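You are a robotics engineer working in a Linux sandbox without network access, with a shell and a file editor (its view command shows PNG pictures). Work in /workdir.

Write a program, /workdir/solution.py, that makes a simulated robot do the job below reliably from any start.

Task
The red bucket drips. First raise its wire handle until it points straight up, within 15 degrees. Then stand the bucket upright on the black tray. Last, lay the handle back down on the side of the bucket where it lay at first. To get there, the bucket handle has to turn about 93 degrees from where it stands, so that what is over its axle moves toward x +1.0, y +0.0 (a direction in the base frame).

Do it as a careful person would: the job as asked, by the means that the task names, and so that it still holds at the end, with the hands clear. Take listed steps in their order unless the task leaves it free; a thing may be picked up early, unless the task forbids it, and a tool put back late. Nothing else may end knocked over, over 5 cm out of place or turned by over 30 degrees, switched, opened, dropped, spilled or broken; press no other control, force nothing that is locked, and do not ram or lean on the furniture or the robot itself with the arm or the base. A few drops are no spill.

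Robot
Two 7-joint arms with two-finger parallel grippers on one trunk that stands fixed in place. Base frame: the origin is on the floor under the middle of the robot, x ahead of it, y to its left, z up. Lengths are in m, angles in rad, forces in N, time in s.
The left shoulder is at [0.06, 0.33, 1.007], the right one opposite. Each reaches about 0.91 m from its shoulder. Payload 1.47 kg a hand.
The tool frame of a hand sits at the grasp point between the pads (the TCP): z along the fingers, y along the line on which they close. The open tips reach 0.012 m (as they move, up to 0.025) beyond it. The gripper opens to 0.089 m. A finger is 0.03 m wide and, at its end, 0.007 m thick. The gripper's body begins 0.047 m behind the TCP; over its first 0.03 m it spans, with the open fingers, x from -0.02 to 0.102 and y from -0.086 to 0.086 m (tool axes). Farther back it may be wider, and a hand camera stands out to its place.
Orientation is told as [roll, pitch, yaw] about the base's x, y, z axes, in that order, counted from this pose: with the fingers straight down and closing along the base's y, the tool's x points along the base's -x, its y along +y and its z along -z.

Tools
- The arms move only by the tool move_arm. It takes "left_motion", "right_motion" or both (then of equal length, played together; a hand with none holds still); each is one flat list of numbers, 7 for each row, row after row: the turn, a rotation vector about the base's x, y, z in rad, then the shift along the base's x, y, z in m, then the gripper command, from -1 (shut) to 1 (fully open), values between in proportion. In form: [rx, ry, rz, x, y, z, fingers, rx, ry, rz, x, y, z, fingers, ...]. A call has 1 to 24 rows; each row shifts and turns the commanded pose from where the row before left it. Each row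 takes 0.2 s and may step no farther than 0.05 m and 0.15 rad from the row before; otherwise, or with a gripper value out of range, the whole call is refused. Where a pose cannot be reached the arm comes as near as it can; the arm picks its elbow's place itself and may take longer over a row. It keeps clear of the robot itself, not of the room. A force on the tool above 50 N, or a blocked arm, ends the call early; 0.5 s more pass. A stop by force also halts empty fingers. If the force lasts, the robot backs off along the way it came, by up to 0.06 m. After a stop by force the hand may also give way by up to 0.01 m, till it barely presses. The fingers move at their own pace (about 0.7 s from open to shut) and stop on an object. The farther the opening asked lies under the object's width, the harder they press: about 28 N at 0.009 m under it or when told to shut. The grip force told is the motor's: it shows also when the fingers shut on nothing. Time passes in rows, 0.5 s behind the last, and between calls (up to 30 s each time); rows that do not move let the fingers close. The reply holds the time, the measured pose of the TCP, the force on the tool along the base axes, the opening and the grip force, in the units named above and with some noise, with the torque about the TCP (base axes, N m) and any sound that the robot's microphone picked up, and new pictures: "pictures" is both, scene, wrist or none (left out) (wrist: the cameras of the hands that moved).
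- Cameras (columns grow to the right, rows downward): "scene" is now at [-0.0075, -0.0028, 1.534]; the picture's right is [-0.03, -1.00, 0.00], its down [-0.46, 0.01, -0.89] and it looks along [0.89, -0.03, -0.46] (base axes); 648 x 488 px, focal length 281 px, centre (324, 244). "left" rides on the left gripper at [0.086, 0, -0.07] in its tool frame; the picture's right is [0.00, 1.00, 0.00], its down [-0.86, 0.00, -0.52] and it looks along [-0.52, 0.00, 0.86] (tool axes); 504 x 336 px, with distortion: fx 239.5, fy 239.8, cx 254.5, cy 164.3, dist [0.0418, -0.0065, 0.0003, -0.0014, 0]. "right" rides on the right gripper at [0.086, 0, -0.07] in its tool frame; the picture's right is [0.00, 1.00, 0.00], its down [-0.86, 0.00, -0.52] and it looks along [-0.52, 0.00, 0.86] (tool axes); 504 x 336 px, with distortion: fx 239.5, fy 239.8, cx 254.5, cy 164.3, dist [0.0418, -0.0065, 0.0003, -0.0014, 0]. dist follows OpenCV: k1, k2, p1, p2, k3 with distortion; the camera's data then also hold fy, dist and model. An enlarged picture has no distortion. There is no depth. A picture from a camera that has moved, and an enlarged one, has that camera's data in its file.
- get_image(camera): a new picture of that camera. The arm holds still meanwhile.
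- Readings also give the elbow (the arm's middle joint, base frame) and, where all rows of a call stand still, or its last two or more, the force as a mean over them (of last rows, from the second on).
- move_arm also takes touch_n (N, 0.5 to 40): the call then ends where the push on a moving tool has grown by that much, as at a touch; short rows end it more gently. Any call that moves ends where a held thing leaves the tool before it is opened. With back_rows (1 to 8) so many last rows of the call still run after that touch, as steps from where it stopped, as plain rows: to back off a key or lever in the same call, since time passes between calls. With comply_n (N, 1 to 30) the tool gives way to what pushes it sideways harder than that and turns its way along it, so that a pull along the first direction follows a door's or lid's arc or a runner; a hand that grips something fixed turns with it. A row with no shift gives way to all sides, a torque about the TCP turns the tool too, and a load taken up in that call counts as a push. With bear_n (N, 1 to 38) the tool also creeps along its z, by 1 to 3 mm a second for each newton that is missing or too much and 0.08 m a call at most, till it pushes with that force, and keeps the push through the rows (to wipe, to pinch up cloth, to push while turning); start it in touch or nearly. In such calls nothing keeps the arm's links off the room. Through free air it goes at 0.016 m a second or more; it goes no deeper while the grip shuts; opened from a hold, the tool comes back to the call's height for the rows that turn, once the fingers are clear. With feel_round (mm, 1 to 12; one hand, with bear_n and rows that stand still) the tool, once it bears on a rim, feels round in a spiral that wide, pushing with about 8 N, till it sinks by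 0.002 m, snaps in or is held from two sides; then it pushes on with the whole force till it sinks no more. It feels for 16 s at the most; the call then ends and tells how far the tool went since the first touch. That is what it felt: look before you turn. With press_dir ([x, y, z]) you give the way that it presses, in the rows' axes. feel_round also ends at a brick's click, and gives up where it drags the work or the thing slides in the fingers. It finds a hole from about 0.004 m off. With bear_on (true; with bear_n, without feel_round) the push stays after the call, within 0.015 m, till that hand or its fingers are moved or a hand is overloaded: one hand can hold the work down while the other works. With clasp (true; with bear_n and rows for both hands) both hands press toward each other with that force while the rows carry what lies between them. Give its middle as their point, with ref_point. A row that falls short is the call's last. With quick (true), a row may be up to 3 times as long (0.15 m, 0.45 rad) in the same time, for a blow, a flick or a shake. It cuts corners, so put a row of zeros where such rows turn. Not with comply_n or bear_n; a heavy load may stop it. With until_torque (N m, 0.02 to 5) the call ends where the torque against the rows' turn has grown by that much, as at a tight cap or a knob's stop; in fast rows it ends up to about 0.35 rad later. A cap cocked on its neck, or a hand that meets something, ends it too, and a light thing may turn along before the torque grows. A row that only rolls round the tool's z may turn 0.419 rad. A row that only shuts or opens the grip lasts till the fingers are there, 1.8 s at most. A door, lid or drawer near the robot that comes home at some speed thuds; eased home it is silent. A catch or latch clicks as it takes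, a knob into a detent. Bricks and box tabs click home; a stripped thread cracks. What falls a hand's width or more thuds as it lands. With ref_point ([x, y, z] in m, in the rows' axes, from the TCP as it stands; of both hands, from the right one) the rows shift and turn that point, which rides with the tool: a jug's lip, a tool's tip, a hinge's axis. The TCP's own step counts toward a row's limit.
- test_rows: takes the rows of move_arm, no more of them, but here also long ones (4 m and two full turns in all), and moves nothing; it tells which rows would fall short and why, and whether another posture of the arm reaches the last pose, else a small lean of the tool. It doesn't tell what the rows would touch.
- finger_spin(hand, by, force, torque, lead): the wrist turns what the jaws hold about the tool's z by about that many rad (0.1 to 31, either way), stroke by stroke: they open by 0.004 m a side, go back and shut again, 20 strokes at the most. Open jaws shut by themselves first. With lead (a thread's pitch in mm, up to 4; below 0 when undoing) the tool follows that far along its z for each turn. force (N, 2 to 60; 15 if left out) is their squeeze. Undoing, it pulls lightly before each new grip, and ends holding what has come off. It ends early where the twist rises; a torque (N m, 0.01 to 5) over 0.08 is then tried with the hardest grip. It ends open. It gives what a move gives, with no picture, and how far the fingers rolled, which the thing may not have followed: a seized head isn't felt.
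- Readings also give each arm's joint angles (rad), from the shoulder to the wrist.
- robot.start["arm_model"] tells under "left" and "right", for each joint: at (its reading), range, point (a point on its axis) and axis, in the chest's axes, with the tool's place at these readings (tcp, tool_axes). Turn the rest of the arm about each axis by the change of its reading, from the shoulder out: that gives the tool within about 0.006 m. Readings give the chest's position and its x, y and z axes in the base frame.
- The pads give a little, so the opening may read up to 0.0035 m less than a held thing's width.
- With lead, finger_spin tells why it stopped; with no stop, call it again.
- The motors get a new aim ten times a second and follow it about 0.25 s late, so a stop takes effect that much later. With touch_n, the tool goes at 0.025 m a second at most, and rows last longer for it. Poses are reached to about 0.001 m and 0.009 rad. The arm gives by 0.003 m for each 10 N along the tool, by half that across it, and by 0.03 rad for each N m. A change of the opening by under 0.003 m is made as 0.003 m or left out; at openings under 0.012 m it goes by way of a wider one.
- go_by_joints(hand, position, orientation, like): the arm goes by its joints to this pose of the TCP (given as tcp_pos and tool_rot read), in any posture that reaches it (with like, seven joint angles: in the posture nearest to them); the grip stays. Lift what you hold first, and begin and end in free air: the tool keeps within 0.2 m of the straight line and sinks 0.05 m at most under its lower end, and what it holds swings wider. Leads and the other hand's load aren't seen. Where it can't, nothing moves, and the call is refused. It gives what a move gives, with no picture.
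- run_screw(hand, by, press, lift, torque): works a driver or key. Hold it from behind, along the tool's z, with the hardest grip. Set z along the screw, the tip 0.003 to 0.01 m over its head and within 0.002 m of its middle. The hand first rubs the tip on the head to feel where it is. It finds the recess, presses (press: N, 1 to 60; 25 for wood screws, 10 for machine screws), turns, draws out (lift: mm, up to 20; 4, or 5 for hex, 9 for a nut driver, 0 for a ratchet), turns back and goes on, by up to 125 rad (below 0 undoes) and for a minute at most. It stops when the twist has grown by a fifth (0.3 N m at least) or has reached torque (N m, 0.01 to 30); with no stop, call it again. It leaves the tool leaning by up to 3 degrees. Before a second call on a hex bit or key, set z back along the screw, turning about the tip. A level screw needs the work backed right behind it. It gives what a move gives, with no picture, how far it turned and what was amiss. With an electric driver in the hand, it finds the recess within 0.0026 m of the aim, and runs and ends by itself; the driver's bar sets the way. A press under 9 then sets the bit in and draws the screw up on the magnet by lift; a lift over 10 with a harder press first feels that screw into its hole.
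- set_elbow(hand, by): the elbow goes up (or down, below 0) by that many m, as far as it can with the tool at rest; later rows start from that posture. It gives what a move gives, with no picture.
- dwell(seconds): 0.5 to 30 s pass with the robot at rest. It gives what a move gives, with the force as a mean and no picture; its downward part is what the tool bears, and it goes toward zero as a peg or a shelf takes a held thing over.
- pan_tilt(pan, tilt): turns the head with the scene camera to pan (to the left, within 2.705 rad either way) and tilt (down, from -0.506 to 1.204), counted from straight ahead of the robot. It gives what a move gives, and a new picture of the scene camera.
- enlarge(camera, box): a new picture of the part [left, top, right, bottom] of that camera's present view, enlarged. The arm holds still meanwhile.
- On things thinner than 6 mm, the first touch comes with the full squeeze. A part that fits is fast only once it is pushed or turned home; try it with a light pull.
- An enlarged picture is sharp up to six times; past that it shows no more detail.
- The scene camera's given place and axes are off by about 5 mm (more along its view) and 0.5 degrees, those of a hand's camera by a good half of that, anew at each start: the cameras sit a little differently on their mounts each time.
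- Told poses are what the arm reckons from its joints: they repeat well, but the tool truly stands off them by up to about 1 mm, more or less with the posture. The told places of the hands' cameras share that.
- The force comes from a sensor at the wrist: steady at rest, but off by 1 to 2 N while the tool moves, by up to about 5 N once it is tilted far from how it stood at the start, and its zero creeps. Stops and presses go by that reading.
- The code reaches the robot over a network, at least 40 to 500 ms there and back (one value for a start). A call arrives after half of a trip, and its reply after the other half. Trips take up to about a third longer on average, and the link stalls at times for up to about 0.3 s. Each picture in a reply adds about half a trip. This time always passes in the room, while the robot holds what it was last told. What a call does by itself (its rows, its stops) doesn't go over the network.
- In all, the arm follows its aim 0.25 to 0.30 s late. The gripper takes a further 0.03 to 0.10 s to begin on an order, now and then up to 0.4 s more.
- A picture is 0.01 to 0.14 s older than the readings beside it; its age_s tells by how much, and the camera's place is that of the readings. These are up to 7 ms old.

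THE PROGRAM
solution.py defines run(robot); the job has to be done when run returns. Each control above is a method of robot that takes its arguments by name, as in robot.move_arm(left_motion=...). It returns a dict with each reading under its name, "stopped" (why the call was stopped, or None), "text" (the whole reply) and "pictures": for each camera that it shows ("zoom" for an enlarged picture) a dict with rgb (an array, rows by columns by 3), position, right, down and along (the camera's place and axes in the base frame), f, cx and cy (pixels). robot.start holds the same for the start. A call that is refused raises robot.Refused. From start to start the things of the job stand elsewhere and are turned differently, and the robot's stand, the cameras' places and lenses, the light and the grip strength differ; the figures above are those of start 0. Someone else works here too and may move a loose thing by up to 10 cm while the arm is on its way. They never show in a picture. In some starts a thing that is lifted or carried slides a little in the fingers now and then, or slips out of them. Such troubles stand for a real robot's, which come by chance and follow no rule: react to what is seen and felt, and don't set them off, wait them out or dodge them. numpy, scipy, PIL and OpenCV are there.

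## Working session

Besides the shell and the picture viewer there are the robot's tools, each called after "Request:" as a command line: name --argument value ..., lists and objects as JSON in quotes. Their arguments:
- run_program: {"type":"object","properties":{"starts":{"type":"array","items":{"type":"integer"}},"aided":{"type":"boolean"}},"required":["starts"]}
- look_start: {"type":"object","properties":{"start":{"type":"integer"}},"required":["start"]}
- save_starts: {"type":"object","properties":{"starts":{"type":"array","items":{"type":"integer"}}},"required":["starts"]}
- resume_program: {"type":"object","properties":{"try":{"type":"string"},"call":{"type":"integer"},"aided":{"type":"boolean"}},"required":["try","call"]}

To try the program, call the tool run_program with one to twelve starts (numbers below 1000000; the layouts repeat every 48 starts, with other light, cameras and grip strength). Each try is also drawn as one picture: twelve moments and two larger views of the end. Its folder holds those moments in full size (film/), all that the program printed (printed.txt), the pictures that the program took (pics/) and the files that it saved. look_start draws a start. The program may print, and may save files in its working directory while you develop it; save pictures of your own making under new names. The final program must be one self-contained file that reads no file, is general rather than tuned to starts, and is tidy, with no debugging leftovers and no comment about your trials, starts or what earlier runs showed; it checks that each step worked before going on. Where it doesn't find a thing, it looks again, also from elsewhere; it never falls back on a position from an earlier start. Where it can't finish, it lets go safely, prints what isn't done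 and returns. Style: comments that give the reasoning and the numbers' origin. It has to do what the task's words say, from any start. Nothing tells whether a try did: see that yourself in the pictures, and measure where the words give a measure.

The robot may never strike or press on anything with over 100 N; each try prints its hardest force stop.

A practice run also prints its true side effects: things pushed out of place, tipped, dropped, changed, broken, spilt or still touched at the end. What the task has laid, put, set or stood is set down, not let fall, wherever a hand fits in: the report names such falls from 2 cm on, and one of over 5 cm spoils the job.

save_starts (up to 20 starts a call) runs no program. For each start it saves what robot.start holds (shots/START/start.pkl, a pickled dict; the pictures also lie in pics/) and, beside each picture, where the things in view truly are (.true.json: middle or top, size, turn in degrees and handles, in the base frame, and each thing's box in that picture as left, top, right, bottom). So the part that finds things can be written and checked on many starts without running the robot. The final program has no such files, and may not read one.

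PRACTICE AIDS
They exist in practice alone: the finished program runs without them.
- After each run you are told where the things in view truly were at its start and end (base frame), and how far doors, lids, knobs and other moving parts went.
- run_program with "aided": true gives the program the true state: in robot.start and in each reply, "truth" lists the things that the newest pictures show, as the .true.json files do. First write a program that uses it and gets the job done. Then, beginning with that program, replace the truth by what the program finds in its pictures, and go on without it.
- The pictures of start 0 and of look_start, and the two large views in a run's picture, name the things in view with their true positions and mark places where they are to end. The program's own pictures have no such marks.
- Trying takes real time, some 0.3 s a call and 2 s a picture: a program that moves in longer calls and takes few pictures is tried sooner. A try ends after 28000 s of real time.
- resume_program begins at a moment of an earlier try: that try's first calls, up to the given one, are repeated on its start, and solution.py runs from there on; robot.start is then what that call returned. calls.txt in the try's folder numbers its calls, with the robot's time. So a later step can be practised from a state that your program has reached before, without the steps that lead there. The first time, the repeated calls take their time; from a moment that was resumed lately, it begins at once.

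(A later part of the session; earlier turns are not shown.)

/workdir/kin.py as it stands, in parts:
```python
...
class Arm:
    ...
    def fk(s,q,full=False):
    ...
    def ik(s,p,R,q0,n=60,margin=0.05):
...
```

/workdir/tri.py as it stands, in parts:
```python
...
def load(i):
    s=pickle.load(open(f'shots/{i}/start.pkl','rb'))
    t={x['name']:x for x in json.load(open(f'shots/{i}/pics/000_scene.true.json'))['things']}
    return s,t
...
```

```bash
cd /workdir; for s in 36 26 2; do echo == $s; cut -c1-230 runs/011_start$s/trace.txt | grep -v _z; done
```

```text
== 36
start        [0.687, -0.204, 1.08] -92.0 tilt 0 swing 93.0 tray [0.709, 0.115] 
park         [0.687, -0.204, 1.08] -92.0 tilt 0 swing 93.0 tray [0.709, 0.115] (4.1, [0.3202, 0.4305, 1.3292], [-0.8, 0.1, 1.7], 0.0295, [0.9, -1.7, -0.3, 2.5, -1.1, 1.1, -1.1])
park         [0.687, -0.204, 1.08] -92.0 tilt 0 swing 93.0 tray [0.709, 0.115] (8.9, [0.3196, -0.4303, 1.329], [-2.1, 1.2, -1.6], 0.0295, [0.3, -1.5, -0.3, 2.6, -0.5, 0.6, -1.5])
survey       [0.687, -0.204, 1.08] -92.0 tilt 0 swing 93.0 tray [0.709, 0.115] 
front        [0.687, -0.204, 1.08] -92.0 tilt 0 swing 93.0 tray [0.709, 0.115] (15.7, [0.4523, -0.196, 1.1842], [-2.6, 1.8, -1.5], 0.0295, [-0.5, -1.2, 0.7, 2.9, -0.3, -0.4, -0.6])
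near         [0.687, -0.204, 1.08] -92.0 tilt 0 swing 93.0 tray [0.709, 0.115] (17.4, [0.4918, -0.1971, 1.1852], [-2.1, 1.5, -1.2], 0.0295, [-0.7, -1.0, 0.9, 2.8, -0.3, -0.5, -0.6])
entry        [0.687, -0.204, 1.08] -92.0 tilt 0 swing 93.0 tray [0.709, 0.115] (20.3, [0.5205, -0.1985, 1.1842], [-2.4, 1.6, -1.4], 0.0295, [-0.9, -1.0, 0.9, 2.7, -0.2, -0.6, -0.6])
lifted       [0.688, -0.204, 1.08] -92.0 tilt 0 swing 66.4 tray [0.709, 0.115] (25.1, [0.5522, -0.1997, 1.2573], [-2.3, 1.0, -1.8], 0.03, [-0.1, -0.5, 0.4, 2.3, -0.4, 0.3, -0.9])
top          [0.688, -0.204, 1.08] -92.0 tilt 0 swing 1.9 tray [0.709, 0.115] (29.3, [0.6806, -0.2036, 1.3438], [-1.8, 1.3, -1.8], 0.03, [-0.2, -0.1, 0.4, 1.6, -0.5, 0.5, -1.0])
open         [0.688, -0.204, 1.08] -92.0 tilt 0 swing 1.9 tray [0.709, 0.115] (31.1, [0.681, -0.2038, 1.344], [-1.7, 0.9, -1.1], 0.05, [-0.2, -0.1, 0.4, 1.6, -0.5, 0.5, -1.0])
backed       [0.688, -0.204, 1.08] -92.0 tilt 0 swing 1.9 tray [0.709, 0.115] (33.8, [0.6161, -0.2014, 1.3717], [-1.8, 1.4, -0.8], 0.05, [-0.1, -0.3, 0.4, 1.7, -0.4, 0.5, -1.1])
standing     [0.688, -0.204, 1.08] -92.0 tilt 0 swing 1.9 tray [0.709, 0.115] 
every row is in reach
pre          [0.688, -0.204, 1.08] -92.0 tilt 0 swing 1.9 tray [0.709, 0.115] (45.0, [0.6198, -0.1546, 1.3383], [-0.1, 0.7, 2.3], 0.0295, [1.1, 0.5, -0.9, 1.0, -1.9, -0.3, 0.7])
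around       [0.688, -0.204, 1.08] -92.0 tilt 0 swing 1.9 tray [0.709, 0.115] (46.9, [0.6323, -0.1643, 1.3384], [-0.4, 0.6, 2.3], 0.0547, [1.0, 0.8, -1.2, 0.6, -1.8, -0.5, 1.1])
pinched      [0.688, -0.204, 1.08] -92.0 tilt 0 swing 1.9 tray [0.709, 0.115] (50.4, [0.6322, -0.1646, 1.3383], [0.0, 0.4, 2.1], 0.0, [1.0, 0.8, -1.2, 0.6, -1.8, -0.5, 1.1])
weight -0.19999999999999996
hanging      [0.688, -0.204, 1.08] -92.0 tilt 0 swing 1.9 tray [0.709, 0.115] (53.4, [0.6327, -0.1645, 1.3392], [-0.5, 0.7, 1.9], 0.0, [1.0, 0.8, -1.3, 0.6, -1.7, -0.6, 1.1])
carried      [0.688, -0.204, 1.08] -92.0 tilt 0 swing 1.9 tray [0.709, 0.115] (59.4, [0.6016, 0.1535, 1.339], [-0.4, 0.3, 2.1], 0.0, [1.4, 0.4, -1.8, 1.7, -1.2, -1.1, -0.1])
over         [0.688, -0.204, 1.08] -92.0 tilt 0 swing 1.9 tray [0.709, 0.115] 
over2        [0.688, -0.204, 1.08] -92.0 tilt 0 swing 1.9 tray [0.709, 0.115] (72.1, [0.622, 0.4741, 1.3397], [0.0, 0.2, 2.4], 0.0, [-0.4, 0.8, -0.9, 0.6, -1.0, -1.6, 0.3])
    -0.4 1.3329
    -0.8 1.3311
    -0.8 1.3286
    -0.9 1.3267
    -0.8 1.3251
    -0.4 1.3226
    -0.3 1.3206
    -0.9 1.3186
    -0.7 1.3168
    -0.8 1.3146
down         [0.688, -0.204, 1.08] -92.0 tilt 0 swing 1.9 tray [0.709, 0.115] (100.5, [0.622, 0.474, 1.3146], [-0.1, 0.8, 2.5], 0.0, [-0.3, 0.7, -0.9, 0.9, -1.0, -1.6, 0.2])
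released     [0.688, -0.204, 1.08] -92.0 tilt 0 swing 1.9 tray [0.709, 0.115] (102.7, [0.6219, 0.474, 1.3146], [0.1, 0.8, 2.6], 0.0456, [-0.3, 0.7, -0.9, 0.9, -1.0, -1.6, 0.2])
square       [0.688, -0.204, 1.08] -92.0 tilt 0 swing 1.9 tray [0.709, 0.115] (107.5, [0.6552, 0.0537, 1.3301], [-0.1, 0.1, 2.2], 0.0456, [0.8, 0.7, -1.5, 0.5, -2.0, -1.0, 1.5])
pinch2       [0.688, -0.204, 1.08] -92.0 tilt 0 swing 1.9 tray [0.709, 0.115] (110.6, [0.6554, 0.0521, 1.3299], [0.2, 0.4, 2.1], 0.0, [0.8, 0.7, -1.6, 0.5, -1.9, -1.0, 1.5])
tipped       [0.688, -0.204, 1.08] -92.0 tilt 0 swing 1.9 tray [0.709, 0.115] (112.2, [0.6555, 0.0511, 1.3297], [-0.1, 0.8, 2.2], 0.0, [0.8, 0.7, -1.6, 0.5, -1.9, -1.0, 1.5])
slack        [0.688, -0.204, 1.08] -92.0 tilt 0 swing 1.9 tray [0.709, 0.115] (114.4, [0.6546, 0.0491, 1.3289], [-0.5, 0.0, 2.2], 0.03, [0.8, 0.8, -1.7, 0.5, -1.8, -1.1, 1.5])
low          [0.688, -0.204, 1.08] -92.0 tilt 0 swing 1.9 tray [0.709, 0.115] (120.4, [0.5826, 0.0495, 1.2558], [-0.6, 0.2, 2.2], 0.03, [1.9, 0.6, -2.0, 1.6, -2.0, -0.6, 1.0])
rimpassed    [0.688, -0.204, 1.08] -92.0 tilt 0 swing 1.9 tray [0.709, 0.115] (129.7, [0.5454, -0.1025, 1.2348], [-0.4, 0.6, 2.1], 0.03, [1.6, 1.1, -2.1, 1.1, -2.1, -0.8, 1.8])
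laid         [0.688, -0.204, 1.08] -92.0 tilt 0 swing 1.9 tray [0.709, 0.115] (137.4, [0.5224, -0.1864, 1.1895], [-0.4, 0.6, 1.9], 0.0448, [1.3, 1.4, -2.7, 0.5, -1.8, -1.1, 2.4])
backed       [0.688, -0.204, 1.08] -92.0 tilt 0 swing 1.9 tray [0.709, 0.115] (140.0, [0.4526, -0.1833, 1.1903], [-0.5, 0.0, 2.5], 0.0448, [1.6, 1.6, -2.6, 1.0, -1.8, -1.1, 2.2])
end          [0.688, -0.204, 1.08] -92.0 tilt 0 swing 1.9 tray [0.709, 0.115] 
== 26
start        [0.68, -0.1, 1.08] -90.0 tilt 0 swing 93.0 tray [0.668, 0.354] 
park         [0.68, -0.1, 1.08] -90.0 tilt 0 swing 93.0 tray [0.668, 0.354] (4.0, [0.3203, 0.4307, 1.3294], [-0.6, 0.9, -0.7], 0.0297, [0.9, -1.7, -0.3, 2.5, -1.1, 1.1, -1.1])
park         [0.68, -0.1, 1.08] -90.0 tilt 0 swing 93.0 tray [0.668, 0.354] (8.5, [0.3206, -0.4297, 1.3292], [0.2, 0.1, 0.1], 0.0303, [0.3, -1.5, -0.3, 2.6, -0.5, 0.6, -1.5])
survey       [0.68, -0.1, 1.08] -90.0 tilt 0 swing 93.0 tray [0.668, 0.354] 
front        [0.68, -0.1, 1.08] -90.0 tilt 0 swing 93.0 tray [0.668, 0.354] (14.6, [0.4455, -0.0992, 1.1836], [-0.1, 0.0, -0.2], 0.0303, [-0.5, -1.2, 0.9, 2.7, -0.3, -0.2, -0.4])
near         [0.68, -0.1, 1.08] -90.0 tilt 0 swing 93.0 tray [0.668, 0.354] (16.1, [0.4855, -0.1, 1.184], [0.1, 0.1, 0.3], 0.0303, [-0.7, -1.2, 1.0, 2.7, -0.3, -0.3, -0.4])
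entry        [0.68, -0.1, 1.08] -90.0 tilt 0 swing 93.0 tray [0.668, 0.354] (18.5, [0.5144, -0.0997, 1.1842], [0.3, -0.3, 0.0], 0.0303, [-0.8, -1.1, 1.1, 2.6, -0.3, -0.4, -0.4])
lifted       [0.681, -0.1, 1.08] -90.0 tilt 0 swing 66.8 tray [0.668, 0.354] (23.0, [0.5455, -0.0997, 1.2567], [-0.3, -0.3, -0.4], 0.0303, [-0.3, -0.5, 0.7, 2.1, -0.4, 0.3, -0.8])
top          [0.681, -0.1, 1.08] -90.0 tilt 0 swing 2.3 tray [0.668, 0.354] (26.9, [0.6739, -0.0988, 1.3438], [-0.5, 0.0, 0.1], 0.0303, [-0.5, 0.1, 1.0, 1.4, -0.9, 0.7, -0.7])
open         [0.681, -0.1, 1.08] -90.0 tilt 0 swing 2.3 tray [0.668, 0.354] (28.6, [0.6744, -0.0997, 1.3434], [-0.1, -0.3, 0.0], 0.0504, [-0.5, 0.1, 1.0, 1.4, -0.9, 0.7, -0.7])
backed       [0.681, -0.1, 1.08] -90.0 tilt 0 swing 2.3 tray [0.668, 0.354] (30.8, [0.6102, -0.1006, 1.3703], [0.1, -0.3, -0.2], 0.0504, [-0.5, -0.2, 0.9, 1.6, -0.4, 0.6, -0.9])
standing     [0.681, -0.1, 1.08] -90.0 tilt 0 swing 2.3 tray [0.668, 0.354] 
every row is in reach
pre          [0.681, -0.1, 1.08] -90.0 tilt 0 swing 2.3 tray [0.668, 0.354] (40.3, [0.6095, -0.0539, 1.3382], [-0.6, 0.7, -0.8], 0.0297, [2.5, -0.3, -1.8, 1.5, -2.0, 0.1, 0.1])
around       [0.681, -0.1, 1.08] -90.0 tilt 0 swing 2.3 tray [0.668, 0.354] (42.8, [0.6708, -0.0969, 1.3371], [-0.9, 0.3, -0.6], 0.0549, [2.9, -0.6, -1.9, 1.2, -1.9, 0.2, -0.3])
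pinched      [0.681, -0.1, 1.08] -90.0 tilt 0 swing 2.3 tray [0.668, 0.354] (45.8, [0.6702, -0.0967, 1.3379], [-0.8, 0.8, 0.4], 0.0201, [2.9, -0.6, -1.9, 1.2, -1.9, 0.2, -0.3])
weight 0.0
hanging      [0.675, -0.102, 1.102] -90.0 tilt 1 swing 2.1 tray [0.668, 0.354] (49.3, [0.6705, -0.0967, 1.3594], [-0.7, 0.3, -0.5], 0.0204, [2.9, -0.6, -1.9, 1.2, -1.8, 0.3, -0.4])
carried      [0.637, 0.356, 1.103] -90.0 tilt 0 swing 1.3 tray [0.668, 0.354] (57.4, [0.6307, 0.357, 1.3614], [-0.6, -0.4, -4.8], 0.0201, [1.9, -0.5, -2.0, 1.2, -2.2, -0.8, 0.2])
over         [0.636, 0.356, 1.103] -90.0 tilt 0 swing 1.3 tray [0.668, 0.354] 
over2        [0.658, 0.355, 1.103] -90.0 tilt 0 swing -1.6 tray [0.668, 0.354] (60.5, [0.6619, 0.3568, 1.3606], [-2.2, 0.6, -4.8], 0.0201, [2.2, -0.6, -2.2, 0.9, -2.3, -0.8, 0.3])
    4.4 1.3532
    3.8 1.3515
    4.1 1.3494
    -1.7 1.3488
down         [0.653, 0.355, 1.091] -90.0 tilt 2 swing -0.5 tray [0.667, 0.354] (73.3, [0.6628, 0.3556, 1.3488], [-1.3, 0.0, 1.2], 0.0201, [2.1, -0.6, -2.1, 1.1, -2.3, -0.8, 0.3])
released     [0.651, 0.356, 1.09] -90.0 tilt 3 swing 0.1 tray [0.667, 0.354] (75.3, [0.6629, 0.3561, 1.3489], [-1.0, 0.5, -0.6], 0.0447, [2.1, -0.6, -2.1, 1.0, -2.3, -0.8, 0.3])
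square       [0.651, 0.356, 1.09] -90.0 tilt 3 swing 0.1 tray [0.667, 0.354] (78.3, [0.66, 0.3563, 1.348], [-1.2, 0.7, -0.3], 0.0447, [2.9, -0.5, -2.8, 0.4, -3.1, -1.1, 1.4])
pinch2       [0.651, 0.356, 1.09] -90.0 tilt 3 swing 0.9 tray [0.667, 0.354] (81.0, [0.6597, 0.3561, 1.3492], [-0.7, 0.3, 2.4], 0.0201, [2.9, -0.5, -2.8, 0.4, -3.1, -1.1, 1.4])
tipped       [0.651, 0.356, 1.09] -90.0 tilt 3 swing 12.9 tray [0.667, 0.354] (83.5, [0.6295, 0.3559, 1.3462], [-0.9, 0.7, 2.1], 0.0201, [2.3, 0.1, -2.7, 1.5, -2.2, -0.6, 0.6])
slack        [0.651, 0.356, 1.09] -90.0 tilt 3 swing 15.5 tray [0.667, 0.354] (84.8, [0.6313, 0.3565, 1.3484], [-0.6, 0.2, -2.2], 0.0303, [2.3, 0.0, -2.7, 1.4, -2.2, -0.6, 0.7])
low          [0.646, 0.355, 1.09] -89.0 tilt 3 swing 69.7 tray [0.667, 0.354] (91.7, [0.5207, 0.3557, 1.266], [-0.6, 0.5, -1.0], 0.03, [2.1, 0.5, -2.8, 2.1, -1.8, -0.8, 0.2])
rimpassed    [0.641, 0.354, 1.096] -89.0 tilt 4 swing 73.5 tray [0.668, 0.354] (95.5, [0.4806, 0.3545, 1.235], [-10.2, 2.3, 32.4], 0.0321, [2.0, 0.7, -2.6, 2.7, -0.8, -1.2, -0.7])
laid         [0.652, 0.353, 1.09] -88.0 tilt 3 swing 93.0 tray [0.668, 0.354] (99.0, [0.489, 0.3494, 1.1879], [-3.9, 0.8, 16.6], 0.0483, [2.0, 0.8, -2.6, 2.8, -0.8, -1.0, -0.6])
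backed       [0.651, 0.358, 1.09] -83.0 tilt 3 swing 93.0 tray [0.668, 0.354] (101.8, [0.421, 0.3479, 1.1757], [-0.6, 0.6, -0.5], 0.0453, [2.1, 1.0, -2.8, 2.9, -1.1, -1.0, -0.4])
end          [0.651, 0.358, 1.09] -83.0 tilt 3 swing 93.0 tray [0.668, 0.354] 
== 2
start        [0.68, -0.15, 1.08] -90.0 tilt 0 swing 93.0 tray [0.665, 0.266] 
park         [0.68, -0.15, 1.08] -90.0 tilt 0 swing 93.0 tray [0.665, 0.266] (4.0, [0.3194, 0.4295, 1.3295], [0.1, -0.2, -0.4], 0.0294, [0.9, -1.7, -0.3, 2.5, -1.1, 1.1, -1.1])
park         [0.68, -0.15, 1.08] -90.0 tilt 0 swing 93.0 tray [0.665, 0.266] (8.1, [0.3199, -0.4311, 1.3293], [-0.2, -2.1, 0.0], 0.0304, [0.3, -1.5, -0.4, 2.6, -0.5, 0.6, -1.5])
survey       [0.68, -0.15, 1.08] -90.0 tilt 0 swing 93.0 tray [0.665, 0.266] 
front        [0.68, -0.15, 1.08] -90.0 tilt 0 swing 93.0 tray [0.665, 0.266] (12.7, [0.4445, -0.1503, 1.1841], [-0.7, -1.7, 0.0], 0.0304, [-0.5, -1.2, 0.8, 2.8, -0.3, -0.3, -0.5])
near         [0.68, -0.15, 1.08] -90.0 tilt 0 swing 93.0 tray [0.665, 0.266] (13.8, [0.4855, -0.1516, 1.1845], [-0.7, -2.0, -0.2], 0.0304, [-0.7, -1.1, 0.9, 2.8, -0.3, -0.4, -0.5])
entry        [0.68, -0.15, 1.08] -90.0 tilt 0 swing 93.0 tray [0.665, 0.266] (15.6, [0.5135, -0.1507, 1.1844], [-0.7, -2.0, -0.2], 0.0304, [-0.8, -1.1, 1.0, 2.7, -0.2, -0.5, -0.5])
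lifted       [0.681, -0.15, 1.08] -90.0 tilt 0 swing 66.6 tray [0.665, 0.266] (19.7, [0.545, -0.151, 1.2569], [-0.7, -2.0, -0.5], 0.0304, [-0.2, -0.5, 0.5, 2.2, -0.4, 0.3, -0.9])
top          [0.681, -0.15, 1.08] -90.0 tilt 0 swing 1.9 tray [0.665, 0.266] (23.2, [0.6746, -0.1508, 1.344], [-0.2, -1.8, -0.4], 0.0304, [-0.3, -0.0, 0.6, 1.6, -0.6, 0.5, -0.9])
open         [0.681, -0.15, 1.08] -90.0 tilt 0 swing 2.0 tray [0.665, 0.266] (24.3, [0.6741, -0.1515, 1.3442], [0.0, -1.7, -0.2], 0.0506, [-0.3, -0.0, 0.6, 1.6, -0.6, 0.5, -0.9])
backed       [0.681, -0.15, 1.08] -90.0 tilt 0 swing 2.0 tray [0.665, 0.266] (26.2, [0.6099, -0.151, 1.3706], [0.2, -1.6, 0.0], 0.0506, [-0.2, -0.2, 0.5, 1.7, -0.4, 0.6, -1.0])
standing     [0.681, -0.15, 1.08] -90.0 tilt 0 swing 2.0 tray [0.665, 0.266] 
every row is in reach
pre          [0.681, -0.15, 1.08] -90.0 tilt 0 swing 2.0 tray [0.665, 0.266] (35.2, [0.6095, -0.1024, 1.3384], [0.0, -0.1, -0.2], 0.0294, [0.9, 0.3, -0.4, 1.2, -2.4, -0.2, 0.9])
around       [0.681, -0.15, 1.08] -90.0 tilt 0 swing 2.0 tray [0.665, 0.266] (38.7, [0.6711, -0.1458, 1.3379], [-0.2, -0.2, -0.3], 0.0547, [0.6, 0.5, -0.0, 1.1, -1.2, -0.1, -0.4])
pinched      [0.681, -0.15, 1.083] -90.0 tilt 0 swing 1.7 tray [0.665, 0.266] (42.0, [0.6714, -0.1461, 1.3381], [0.0, -0.1, -1.3], 0.0198, [0.6, 0.5, -0.0, 1.1, -1.2, -0.1, -0.4])
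weight 4.2
hanging      [0.681, -0.15, 1.106] -90.0 tilt 0 swing 1.7 tray [0.665, 0.266] (44.8, [0.6711, -0.1463, 1.3618], [0.0, 0.0, -4.5], 0.0198, [0.5, 0.5, 0.2, 1.1, -1.0, 0.0, -0.6])
carried      [0.634, 0.265, 1.105] -90.0 tilt 0 swing 1.7 tray [0.665, 0.266] (52.0, [0.6247, 0.2686, 1.3615], [0.0, 0.1, -4.5], 0.0198, [0.4, 0.2, -0.8, 1.5, -1.4, -1.0, -0.0])
over         [0.634, 0.264, 1.105] -90.0 tilt 0 swing 1.7 tray [0.665, 0.266] 
over2        [0.666, 0.266, 1.104] -90.0 tilt 1 swing 0.0 tray [0.665, 0.266] (54.0, [0.6561, 0.2708, 1.3608], [-1.7, -0.2, -4.3], 0.0198, [0.3, 0.3, -0.9, 1.3, -1.3, -1.1, 0.1])
    4.0 1.354
    3.9 1.352
    4.0 1.3499
    4.0 1.348
    0.9 1.3464
    -3.2 1.346
down         [0.67, 0.266, 1.09] -90.0 tilt 3 swing -2.2 tray [0.665, 0.266] (68.9, [0.6557, 0.2712, 1.346], [0.0, 0.6, 2.9], 0.0198, [0.4, 0.3, -0.9, 1.4, -1.3, -1.1, -0.0])
released     [0.67, 0.266, 1.09] -90.0 tilt 3 swing -2.2 tray [0.665, 0.266] (71.0, [0.6558, 0.2711, 1.346], [0.0, 0.0, -0.7], 0.0448, [0.4, 0.3, -0.9, 1.4, -1.3, -1.1, -0.0])
square       [0.669, 0.267, 1.09] -90.0 tilt 3 swing -1.9 tray [0.665, 0.266] (74.0, [0.6566, 0.2663, 1.3464], [-0.2, -0.1, -0.6], 0.0448, [0.4, 0.6, -1.2, 0.4, -2.1, -1.2, 1.4])
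pinch2       [0.668, 0.267, 1.09] -90.0 tilt 3 swing -1.5 tray [0.665, 0.266] (76.1, [0.6555, 0.2695, 1.3473], [-0.2, 0.3, 4.6], 0.0198, [0.5, 0.5, -1.3, 0.6, -2.1, -1.2, 1.3])
tipped       [0.669, 0.269, 1.09] -91.0 tilt 3 swing 10.0 tray [0.665, 0.266] (78.0, [0.6272, 0.2699, 1.3421], [0.2, -0.8, 4.2], 0.0198, [1.9, 0.2, -2.1, 1.4, -2.5, -0.5, 1.1])
slack        [0.666, 0.269, 1.09] -91.0 tilt 3 swing 12.9 tray [0.664, 0.266] (79.4, [0.6277, 0.2694, 1.3437], [0.6, -0.3, -3.1], 0.0307, [1.9, 0.2, -2.1, 1.4, -2.5, -0.5, 1.1])
low          [0.661, 0.249, 1.09] -103.0 tilt 3 swing 60.8 tray [0.664, 0.266] (85.7, [0.5269, 0.2681, 1.2687], [-0.2, -0.3, -0.8], 0.0304, [2.3, 0.5, -2.6, 1.8, -2.4, -0.7, 1.1])
rimpassed    [0.661, 0.249, 1.09] -104.0 tilt 3 swing 82.0 tray [0.664, 0.266] (89.4, [0.4909, 0.2886, 1.2177], [-0.2, -0.1, -0.7], 0.0304, [2.5, 0.6, -2.9, 2.7, -0.9, -0.9, -0.7])
laid         [0.661, 0.249, 1.09] -104.0 tilt 3 swing 93.0 tray [0.664, 0.266] (91.3, [0.4915, 0.2881, 1.1957], [-0.1, 0.0, -0.4], 0.0451, [2.3, 0.6, -2.7, 2.7, -0.9, -1.0, -0.7])
backed       [0.661, 0.249, 1.09] -104.0 tilt 3 swing 93.0 tray [0.664, 0.266] (93.2, [0.4232, 0.3038, 1.1955], [-0.2, -0.2, -0.5], 0.0451, [2.2, 0.8, -2.9, 2.8, -1.1, -1.2, -0.5])
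end          [0.661, 0.249, 1.09] -104.0 tilt 3 swing 93.0 tray [0.664, 0.266] 
```

```bash
cd /workdir && cat kin.py; python3 -c "
import pickle,numpy as np
s=pickle.load(open('shots/0/start.pkl','rb'))
np.set_printoptions(precision=3,suppress=True)
for side in ('left','right'):
    m=s['arm_model'][side]
    print(side,{k:v for k,v in m.items() if k!='joints'})
    for j in m['joints']: print('  ',j)
print([k for k in s])
"
```

```text
import pickle, numpy as np
from scipy.spatial.transform import Rotation as Rot
from scipy.optimize import least_squares
S=pickle.load(open('/workdir/shots/0/start.pkl','rb'))
class Arm:
    def __init__(s,m):
        s.at=np.array(m['at']); s.rng=np.array(m['range']); s.p=np.array(m['point'])+[0,0,1.007]; s.a=np.array(m['axis']); s.a/=np.linalg.norm(s.a,axis=1)[:,None]
        s.tcp=np.array(m['tcp'])+[0,0,1.007]; s.R=np.array(m['tool_axes']).T
    def fk(s,q,full=False):
        R=np.eye(3); t=np.zeros(3); P=[];A=[]
        for i in range(7):
            P.append(R@s.p[i]+t); A.append(R@s.a[i])
            k=s.a[i]; th=q[i]-s.at[i]
            K=np.array([[0,-k[2],k[1]],[k[2],0,-k[0]],[-k[1],k[0],0]])
            Ri=np.eye(3)+np.sin(th)*K+(1-np.cos(th))*K@K
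            t=t+R@(s.p[i]-Ri@s.p[i]); R=R@Ri
        if full: return R@s.tcp+t,R@s.R,np.array(P),np.array(A)
        return R@s.tcp+t,R@s.R
    def ik(s,p,R,q0,n=60,margin=0.05):
        q=np.array(q0,float)
        lo=s.rng[:,0]+margin; hi=s.rng[:,1]-margin
        for _ in range(n):
            pp,RR,P,A=s.fk(q,True)
            e=np.r_[p-pp,0.3*Rot.from_matrix(R@RR.T).as_rotvec()]
            if np.linalg.norm(e)<2e-4: break
            J=np.vstack([np.cross(A,pp-P).T,0.3*A.T])
            free=np.ones(7,bool)
            for _ in range(3):
                Jf=J*free
                dq=Jf.T@np.linalg.solve(Jf@Jf.T+1e-4*np.eye(6),e)
                bad=((q<=lo)&(dq<0))|((q>=hi)&(dq>0))
                if not bad.any(): break
                free&=~bad
            m=np.abs(dq).max()
            if m>0.3: dq*=0.3/m
            q=np.clip(q+dq,lo,hi)
        return q,np.linalg.norm(e)
L=Arm(S['arm_model']['left']); Rr=Arm(S['arm_model']['right'])
def tool(yaw,pitch,side):
    # fingers along yaw, pitched down by pitch, closing in the vertical plane; camera on side (+1 left)
    z=np.array([np.cos(yaw)*np.cos(pitch),np.sin(yaw)*np.cos(pitch),-np.sin(pitch)])
    x=side*np.array([-np.sin(yaw),np.cos(yaw),0])
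    return np.column_stack([x,np.cross(z,x),z])
if __name__=='__main__':
    rng=np.random.default_rng(0)
    def reach(A,p,R):
        best=9
        for k in range(6):
            q0=A.at if k==0 else rng.uniform(A.rng[:,0],A.rng[:,1])
            q,e=A.ik(np.array(p),R,q0)
            best=min(best,e)
            if e<1e-3: break
        return best
    for name,A,p in [('R bucket far',Rr,[.68,-.1,1.37]),('L bucket far',L,[.68,-.2,1.37]),('L bucket far',L,[.68,-.1,1.37]),('R tray',Rr,[.66,.165,1.37]),('R tray',Rr,[.66,.26,1.37]),('L tray',L,[.68,.2,1.37]),('R mid',Rr,[.66,0,1.37])]:
        print(name,p)
        for pitch in (-20,0,15,30,45,60,75):
            print('  pitch',pitch,' '.join('%4d:%3d'%(y,1000*reach(A,p,tool(np.radians(y),np.radians(pitch),1))) for y in (-60,-45,-30,-15,0,15,30,45,60)))
left {'at': [1.52228, -0.8964, -0.57194, 1.69157, -0.53617, 2.18114, -2.33612], 'range': [[-3.05433, 3.05433], [-2.02458, 2.05949], [-3.05433, 3.05433], [-0.05236, 3.15905], [-3.05433, 3.05433], [-1.65806, 3.10669], [-3.05433, 3.05433]], 'point': [[0.06, 0.33, 0.0], [0.06, 0.33, 0.0], [0.0489, 0.5586, 0.183], [0.0786, 0.5324, 0.2175], [0.275, 0.3862, 0.4692], [0.275, 0.3862, 0.4692], [0.3273, 0.3305, 0.3725]], 'axis': [[0.0, 0.0, -1.0], [0.9988, 0.0485, 0.0], [0.0379, -0.7801, -0.6245], [0.8235, 0.3784, -0.4227], [-0.5665, 0.5886, -0.5768], [0.7235, 0.6903, -0.0063], [0.0015, 0.0075, 1.0]], 'slides': [False, False, False, False, False, False, False], 'tcp': [0.3271, 0.3294, 0.2227], 'tool_axes': [[-1.0, 0.0034, 0.0015], [0.0034, 1.0, -0.0075], [-0.0015, -0.0075, -1.0]]}Traceback (most recent call last):
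  File "<string>", line 8, in <module>
    for j in m['joints']: print('  ',j)
             ~^^^^^^^^^^
KeyError: 'joints'
```

```bash
cd /workdir && head -30 runs/011_start2/calls.txt | cut -c1-200; cat > emu.py <<'E'
import pickle,numpy as np,sys
from kin import *
np.set_printoptions(precision=2,suppress=True,linewidth=200)
D=np.diag([-1.,1,-1])
def track(A,q,p1,R1,n=None):
    p0,R0=A.fk(q); rv=Rot.from_matrix(R1@R0.T).as_rotvec()
    n=n or int(max(np.linalg.norm(p1-p0)/0.01,np.linalg.norm(rv)/0.04))+1
    Q=[];E=[]
    for k in range(1,n+1):
        q,e=A.ik(p0+(p1-p0)*k/n,Rot.from_rotvec(rv*k/n).as_matrix()@R0,q,n=15); Q.append(q);E.append(e)
    return np.array(Q),max(E)
if __name__=='__main__':
  for run in sys.argv[1:]:
    log=pickle.load(open(f'runs/{run}/log.pkl','rb'))
    for name,A in(('left',L),('right',Rr)):
        q=np.array(log[0][1][f'{name}_joint angles'])
        for tag,o,h,T in log:
            if not h: continue
            q1=np.array(h[f'{name}_joint angles'])
            if np.abs(q1-q).max()<0.03: continue
            p,R=A.fk(q1)
            Q,e=track(A,q,p,R)
            print(name,f'{tag:10s}',q1,Q[-1],'elb',h[f'{name}_elbow'],round(e,3))
            q=q1
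E
python3 emu.py 011_start2 010_start10
```

```text
1 4.0 s move_arm
2 4.1 s get_image
3 8.1 s move_arm
4 8.2 s get_image
5 9.3 s pan_tilt
6 9.4 s get_image
7 9.5 s enlarge
8 9.6 s enlarge
9 12.7 s move_arm
10 12.7 s get_image
11 13.8 s move_arm
12 13.8 s get_image
13 13.9 s enlarge
14 15.6 s move_arm
15 15.6 s get_image
16 19.7 s move_arm
17 19.7 s get_image
18 23.2 s move_arm
19 23.2 s get_image
20 24.3 s move_arm
21 24.3 s get_image
22 26.2 s move_arm
23 26.2 s get_image
24 29.2 s move_arm
25 29.3 s get_image
26 29.4 s enlarge
27 29.5 s enlarge
28 29.6 s test_rows
29 35.2 s move_arm
30 35.2 s get_image
left park       [ 0.86 -1.68 -0.3   2.49 -1.11  1.06 -1.05] [ 0.86 -1.68 -0.3   2.49 -1.11  1.06 -1.05] elb [-0.1219, 0.565, 1.0249] 0.0
left pre        [ 0.93  0.26 -0.45  1.21 -2.36 -0.16  0.91] [ 0.95  0.27 -0.46  1.18 -2.45 -0.17  1.01] elb [0.1509, 0.246, 1.278] 0.0
left around     [ 0.58  0.48 -0.04  1.11 -1.16 -0.08 -0.39] [ 0.88  0.87 -1.33  0.45 -1.67 -0.58  1.19] elb [0.2138, 0.232, 1.2419] 0.018
left hanging    [ 0.47  0.5   0.16  1.08 -1.02  0.01 -0.63] [ 0.47  0.5   0.16  1.08 -1.02  0.01 -0.63] elb [0.2208, 0.238, 1.24] 0.0
left carried    [ 0.39  0.16 -0.84  1.49 -1.44 -1.05 -0.02] [-1.43  1.11  2.06  1.9  -1.19  0.26 -1.34] elb [0.1499, 0.335, 1.2912] 0.0
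left over2      [ 0.34  0.33 -0.89  1.3  -1.34 -1.13  0.06] [ 0.3   0.32 -0.83  1.3  -1.36 -1.11  0.06] elb [0.1929, 0.3268, 1.273] 0.0
left down       [ 0.36  0.3  -0.88  1.4  -1.32 -1.11 -0.03] [ 0.36  0.31 -0.88  1.4  -1.31 -1.11 -0.03] elb [0.187, 0.3249, 1.2761] 0.0
left square     [ 0.37  0.59 -1.24  0.43 -2.05 -1.2   1.35] [ 0.41  0.57 -1.23  0.49 -2.09 -1.18  1.33] elb [0.2431, 0.3128, 1.2411] 0.0
left pinch2     [ 0.48  0.55 -1.3   0.59 -2.06 -1.15  1.28] [ 0.27  0.61 -1.17  0.32 -2.06 -1.22  1.4 ] elb [0.229, 0.2982, 1.25] 0.0
left tipped     [ 1.94  0.18 -2.13  1.42 -2.49 -0.51  1.08] [ 1.98  0.17 -2.14  1.41 -2.54 -0.51  1.12] elb [0.0921, 0.2902, 1.3001] 0.0
left slack      [ 1.91  0.18 -2.1   1.41 -2.49 -0.52  1.08] [ 1.92  0.18 -2.1   1.41 -2.5  -0.52  1.09] elb [0.094, 0.2881, 1.2999] 0.0
left low        [ 2.27  0.51 -2.57  1.8  -2.4  -0.67  1.07] [ 2.24  0.52 -2.56  1.81 -2.36 -0.69  1.04] elb [0.0138, 0.2321, 1.2839] 0.0
left rimpassed  [ 2.46  0.6  -2.87  2.69 -0.92 -0.91 -0.69] [ 2.54  0.6  -2.93  2.7  -0.91 -0.88 -0.73] elb [-0.028, 0.2411, 1.2771] 0.0
left laid       [ 2.3   0.6  -2.72  2.74 -0.86 -1.01 -0.71] [ 2.44  0.58 -2.82  2.76 -0.83 -0.96 -0.79] elb [-0.0079, 0.221, 1.2751] 0.0
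left backed     [ 2.16  0.83 -2.86  2.85 -1.14 -1.17 -0.49] [ 2.3   0.81 -2.96  2.86 -1.14 -1.09 -0.55] elb [-0.029, 0.1711, 1.2421] 0.0
right park       [ 0.27 -1.48 -0.35  2.56 -0.48  0.64 -1.49] [ 0.28 -1.48 -0.35  2.55 -0.49  0.64 -1.49] elb [-0.212, -0.4252, 1.0811] 0.0
right front      [-0.5  -1.21  0.83  2.85 -0.28 -0.32 -0.53] [-0.5  -1.2   0.83  2.85 -0.27 -0.32 -0.55] elb [-0.1509, -0.1709, 1.144] 0.0
right near       [-0.7  -1.1   0.92  2.76 -0.27 -0.44 -0.53] [-0.7  -1.11  0.92  2.76 -0.27 -0.44 -0.53] elb [-0.1031, -0.1389, 1.1672] 0.0
right entry      [-0.83 -1.05  1.    2.68 -0.25 -0.49 -0.53] [-0.83 -1.05  1.    2.68 -0.25 -0.49 -0.53] elb [-0.071, -0.123, 1.1771] 0.0
right lifted     [-0.18 -0.54  0.48  2.23 -0.39  0.3  -0.88] [-0.19 -0.54  0.48  2.23 -0.38  0.3  -0.89] elb [-0.0451, -0.2859, 1.282] 0.0
right top        [-0.27 -0.02  0.6   1.57 -0.61  0.53 -0.88] [-0.32 -0.03  0.65  1.57 -0.6   0.53 -0.88] elb [0.1029, -0.311, 1.3011] 0.0
right backed     [-0.22 -0.24  0.52  1.7  -0.4   0.56 -1.  ] [-0.23 -0.24  0.53  1.7  -0.39  0.56 -1.01] elb [0.04, -0.2989, 1.3021] 0.0
right pre        [ 0.1  -1.43 -0.31  2.57 -0.19  0.58 -1.71] [ 0.12 -1.43 -0.31  2.57 -0.22  0.58 -1.69] elb [-0.2199, -0.374, 1.098] 0.0
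left park       [ 0.86 -1.67 -0.3   2.48 -1.11  1.06 -1.05] [ 0.86 -1.67 -0.3   2.48 -1.11  1.07 -1.05] elb [-0.122, 0.5641, 1.0269] 0.0
left pre        [ 1.14 -0.24 -0.3   1.86 -1.92  0.25  0.28] [ 1.15 -0.24 -0.31  1.86 -1.92  0.25  0.28] elb [0.0661, 0.355, 1.304] 0.0
left around     [ 1.1   0.04 -0.36  1.58 -1.89  0.13  0.34] [ 1.11  0.04 -0.38  1.58 -1.89  0.13  0.34] elb [0.1041, 0.285, 1.2977] 0.0
left hanging    [ 1.09  0.04 -0.37  1.55 -1.7   0.11  0.14] [ 1.09  0.04 -0.37  1.55 -1.7   0.11  0.15] elb [0.1051, 0.2849, 1.298] 0.0
left carried    [ 0.56 -0.53 -0.45  2.05 -1.8  -0.45  0.01] [ 0.74 -0.57 -0.54  2.01 -2.01 -0.36  0.17] elb [-0.0189, 0.4048, 1.2842] 0.0
left over2      [ 0.62 -0.43 -0.53  1.99 -1.7  -0.47 -0.09] [ 0.63 -0.43 -0.54  1.99 -1.71 -0.47 -0.09] elb [0.0091, 0.3989, 1.292] 0.0
left down       [ 0.68 -0.46 -0.57  2.06 -1.62 -0.44 -0.21] [ 0.66 -0.46 -0.56  2.06 -1.62 -0.45 -0.21] elb [0.0068, 0.4099, 1.289] 0.0
left square     [-1.48 -0.46  1.21  1.02 -2.62 -1.14  1.61] [-1.43 -0.38  1.35  1.   -2.85 -1.11  1.72] elb [0.0991, 0.212, 1.277] 0.0
left tipped     [-0.94 -0.67  0.73  1.53 -2.55 -0.8   1.48] [-0.89 -0.64  0.74  1.52 -2.64 -0.78  1.54] elb [-0.001, 0.1881, 1.261] 0.0
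left low        [-0.67 -0.93  0.54  1.89 -2.55 -0.88  1.46] [-0.66 -0.92  0.54  1.89 -2.57 -0.88  1.47] elb [-0.085, 0.1798, 1.2189] 0.0
left rimpassed  [-0.36 -1.37  0.5   2.49 -2.44 -0.38  1.41] [-0.35 -1.36  0.51  2.49 -2.48 -0.37  1.44] elb [-0.1909, 0.209, 1.1112] 0.0
left laid       [-0.33 -1.41  0.53  2.56 -2.42 -0.35  1.41] [-0.33 -1.41  0.53  2.56 -2.43 -0.34  1.42] elb [-0.1979, 0.2121, 1.0981] 0.0
left backed     [-0.32 -1.66  0.47  2.55 -2.52 -0.6   1.53] [-0.34 -1.67  0.46  2.56 -2.48 -0.61  1.49] elb [-0.214, 0.2151, 1.029] 0.0
right park       [ 0.27 -1.48 -0.35  2.56 -0.48  0.64 -1.49] [ 0.27 -1.48 -0.35  2.55 -0.49  0.64 -1.48] elb [-0.2119, -0.424, 1.0819] 0.0
right front      [ 0.26 -1.7   0.73  3.01 -0.26  0.42 -0.6 ] [ 0.25 -1.71  0.74  3.01 -0.23  0.41 -0.62] elb [-0.235, -0.371, 1.007] 0.0
right near       [ 0.07 -1.57  0.7   3.   -0.28  0.19 -0.59] [ 0.07 -1.57  0.7   3.   -0.27  0.19 -0.6 ] elb [-0.234, -0.3159, 1.049] 0.0
right entry      [-0.08 -1.46  0.71  2.98 -0.29  0.04 -0.58] [-0.08 -1.46  0.71  2.98 -0.29  0.03 -0.58] elb [-0.223, -0.274, 1.0791] 0.0
right lifted     [ 0.09 -1.02  0.4   2.48 -0.24  0.58 -0.94] [ 0.1  -1.02  0.4   2.48 -0.25  0.58 -0.93] elb [-0.1651, -0.3289, 1.2022] 0.0
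right top        [-0.07 -0.54  0.4   2.   -0.33  0.55 -1.  ] [-0.09 -0.54  0.41  2.01 -0.31  0.54 -1.01] elb [-0.0461, -0.3018, 1.2838] 0.0
right backed     [-0.01 -0.69  0.37  2.02 -0.25  0.69 -1.05] [ 0.01 -0.69  0.36  2.02 -0.27  0.7  -1.04] elb [-0.0889, -0.3101, 1.2641] 0.0
right pre        [ 0.19 -1.45 -0.33  2.57 -0.34  0.61 -1.59] [ 0.19 -1.45 -0.33  2.57 -0.34  0.61 -1.59] elb [-0.217, -0.4, 1.09] 0.0
```

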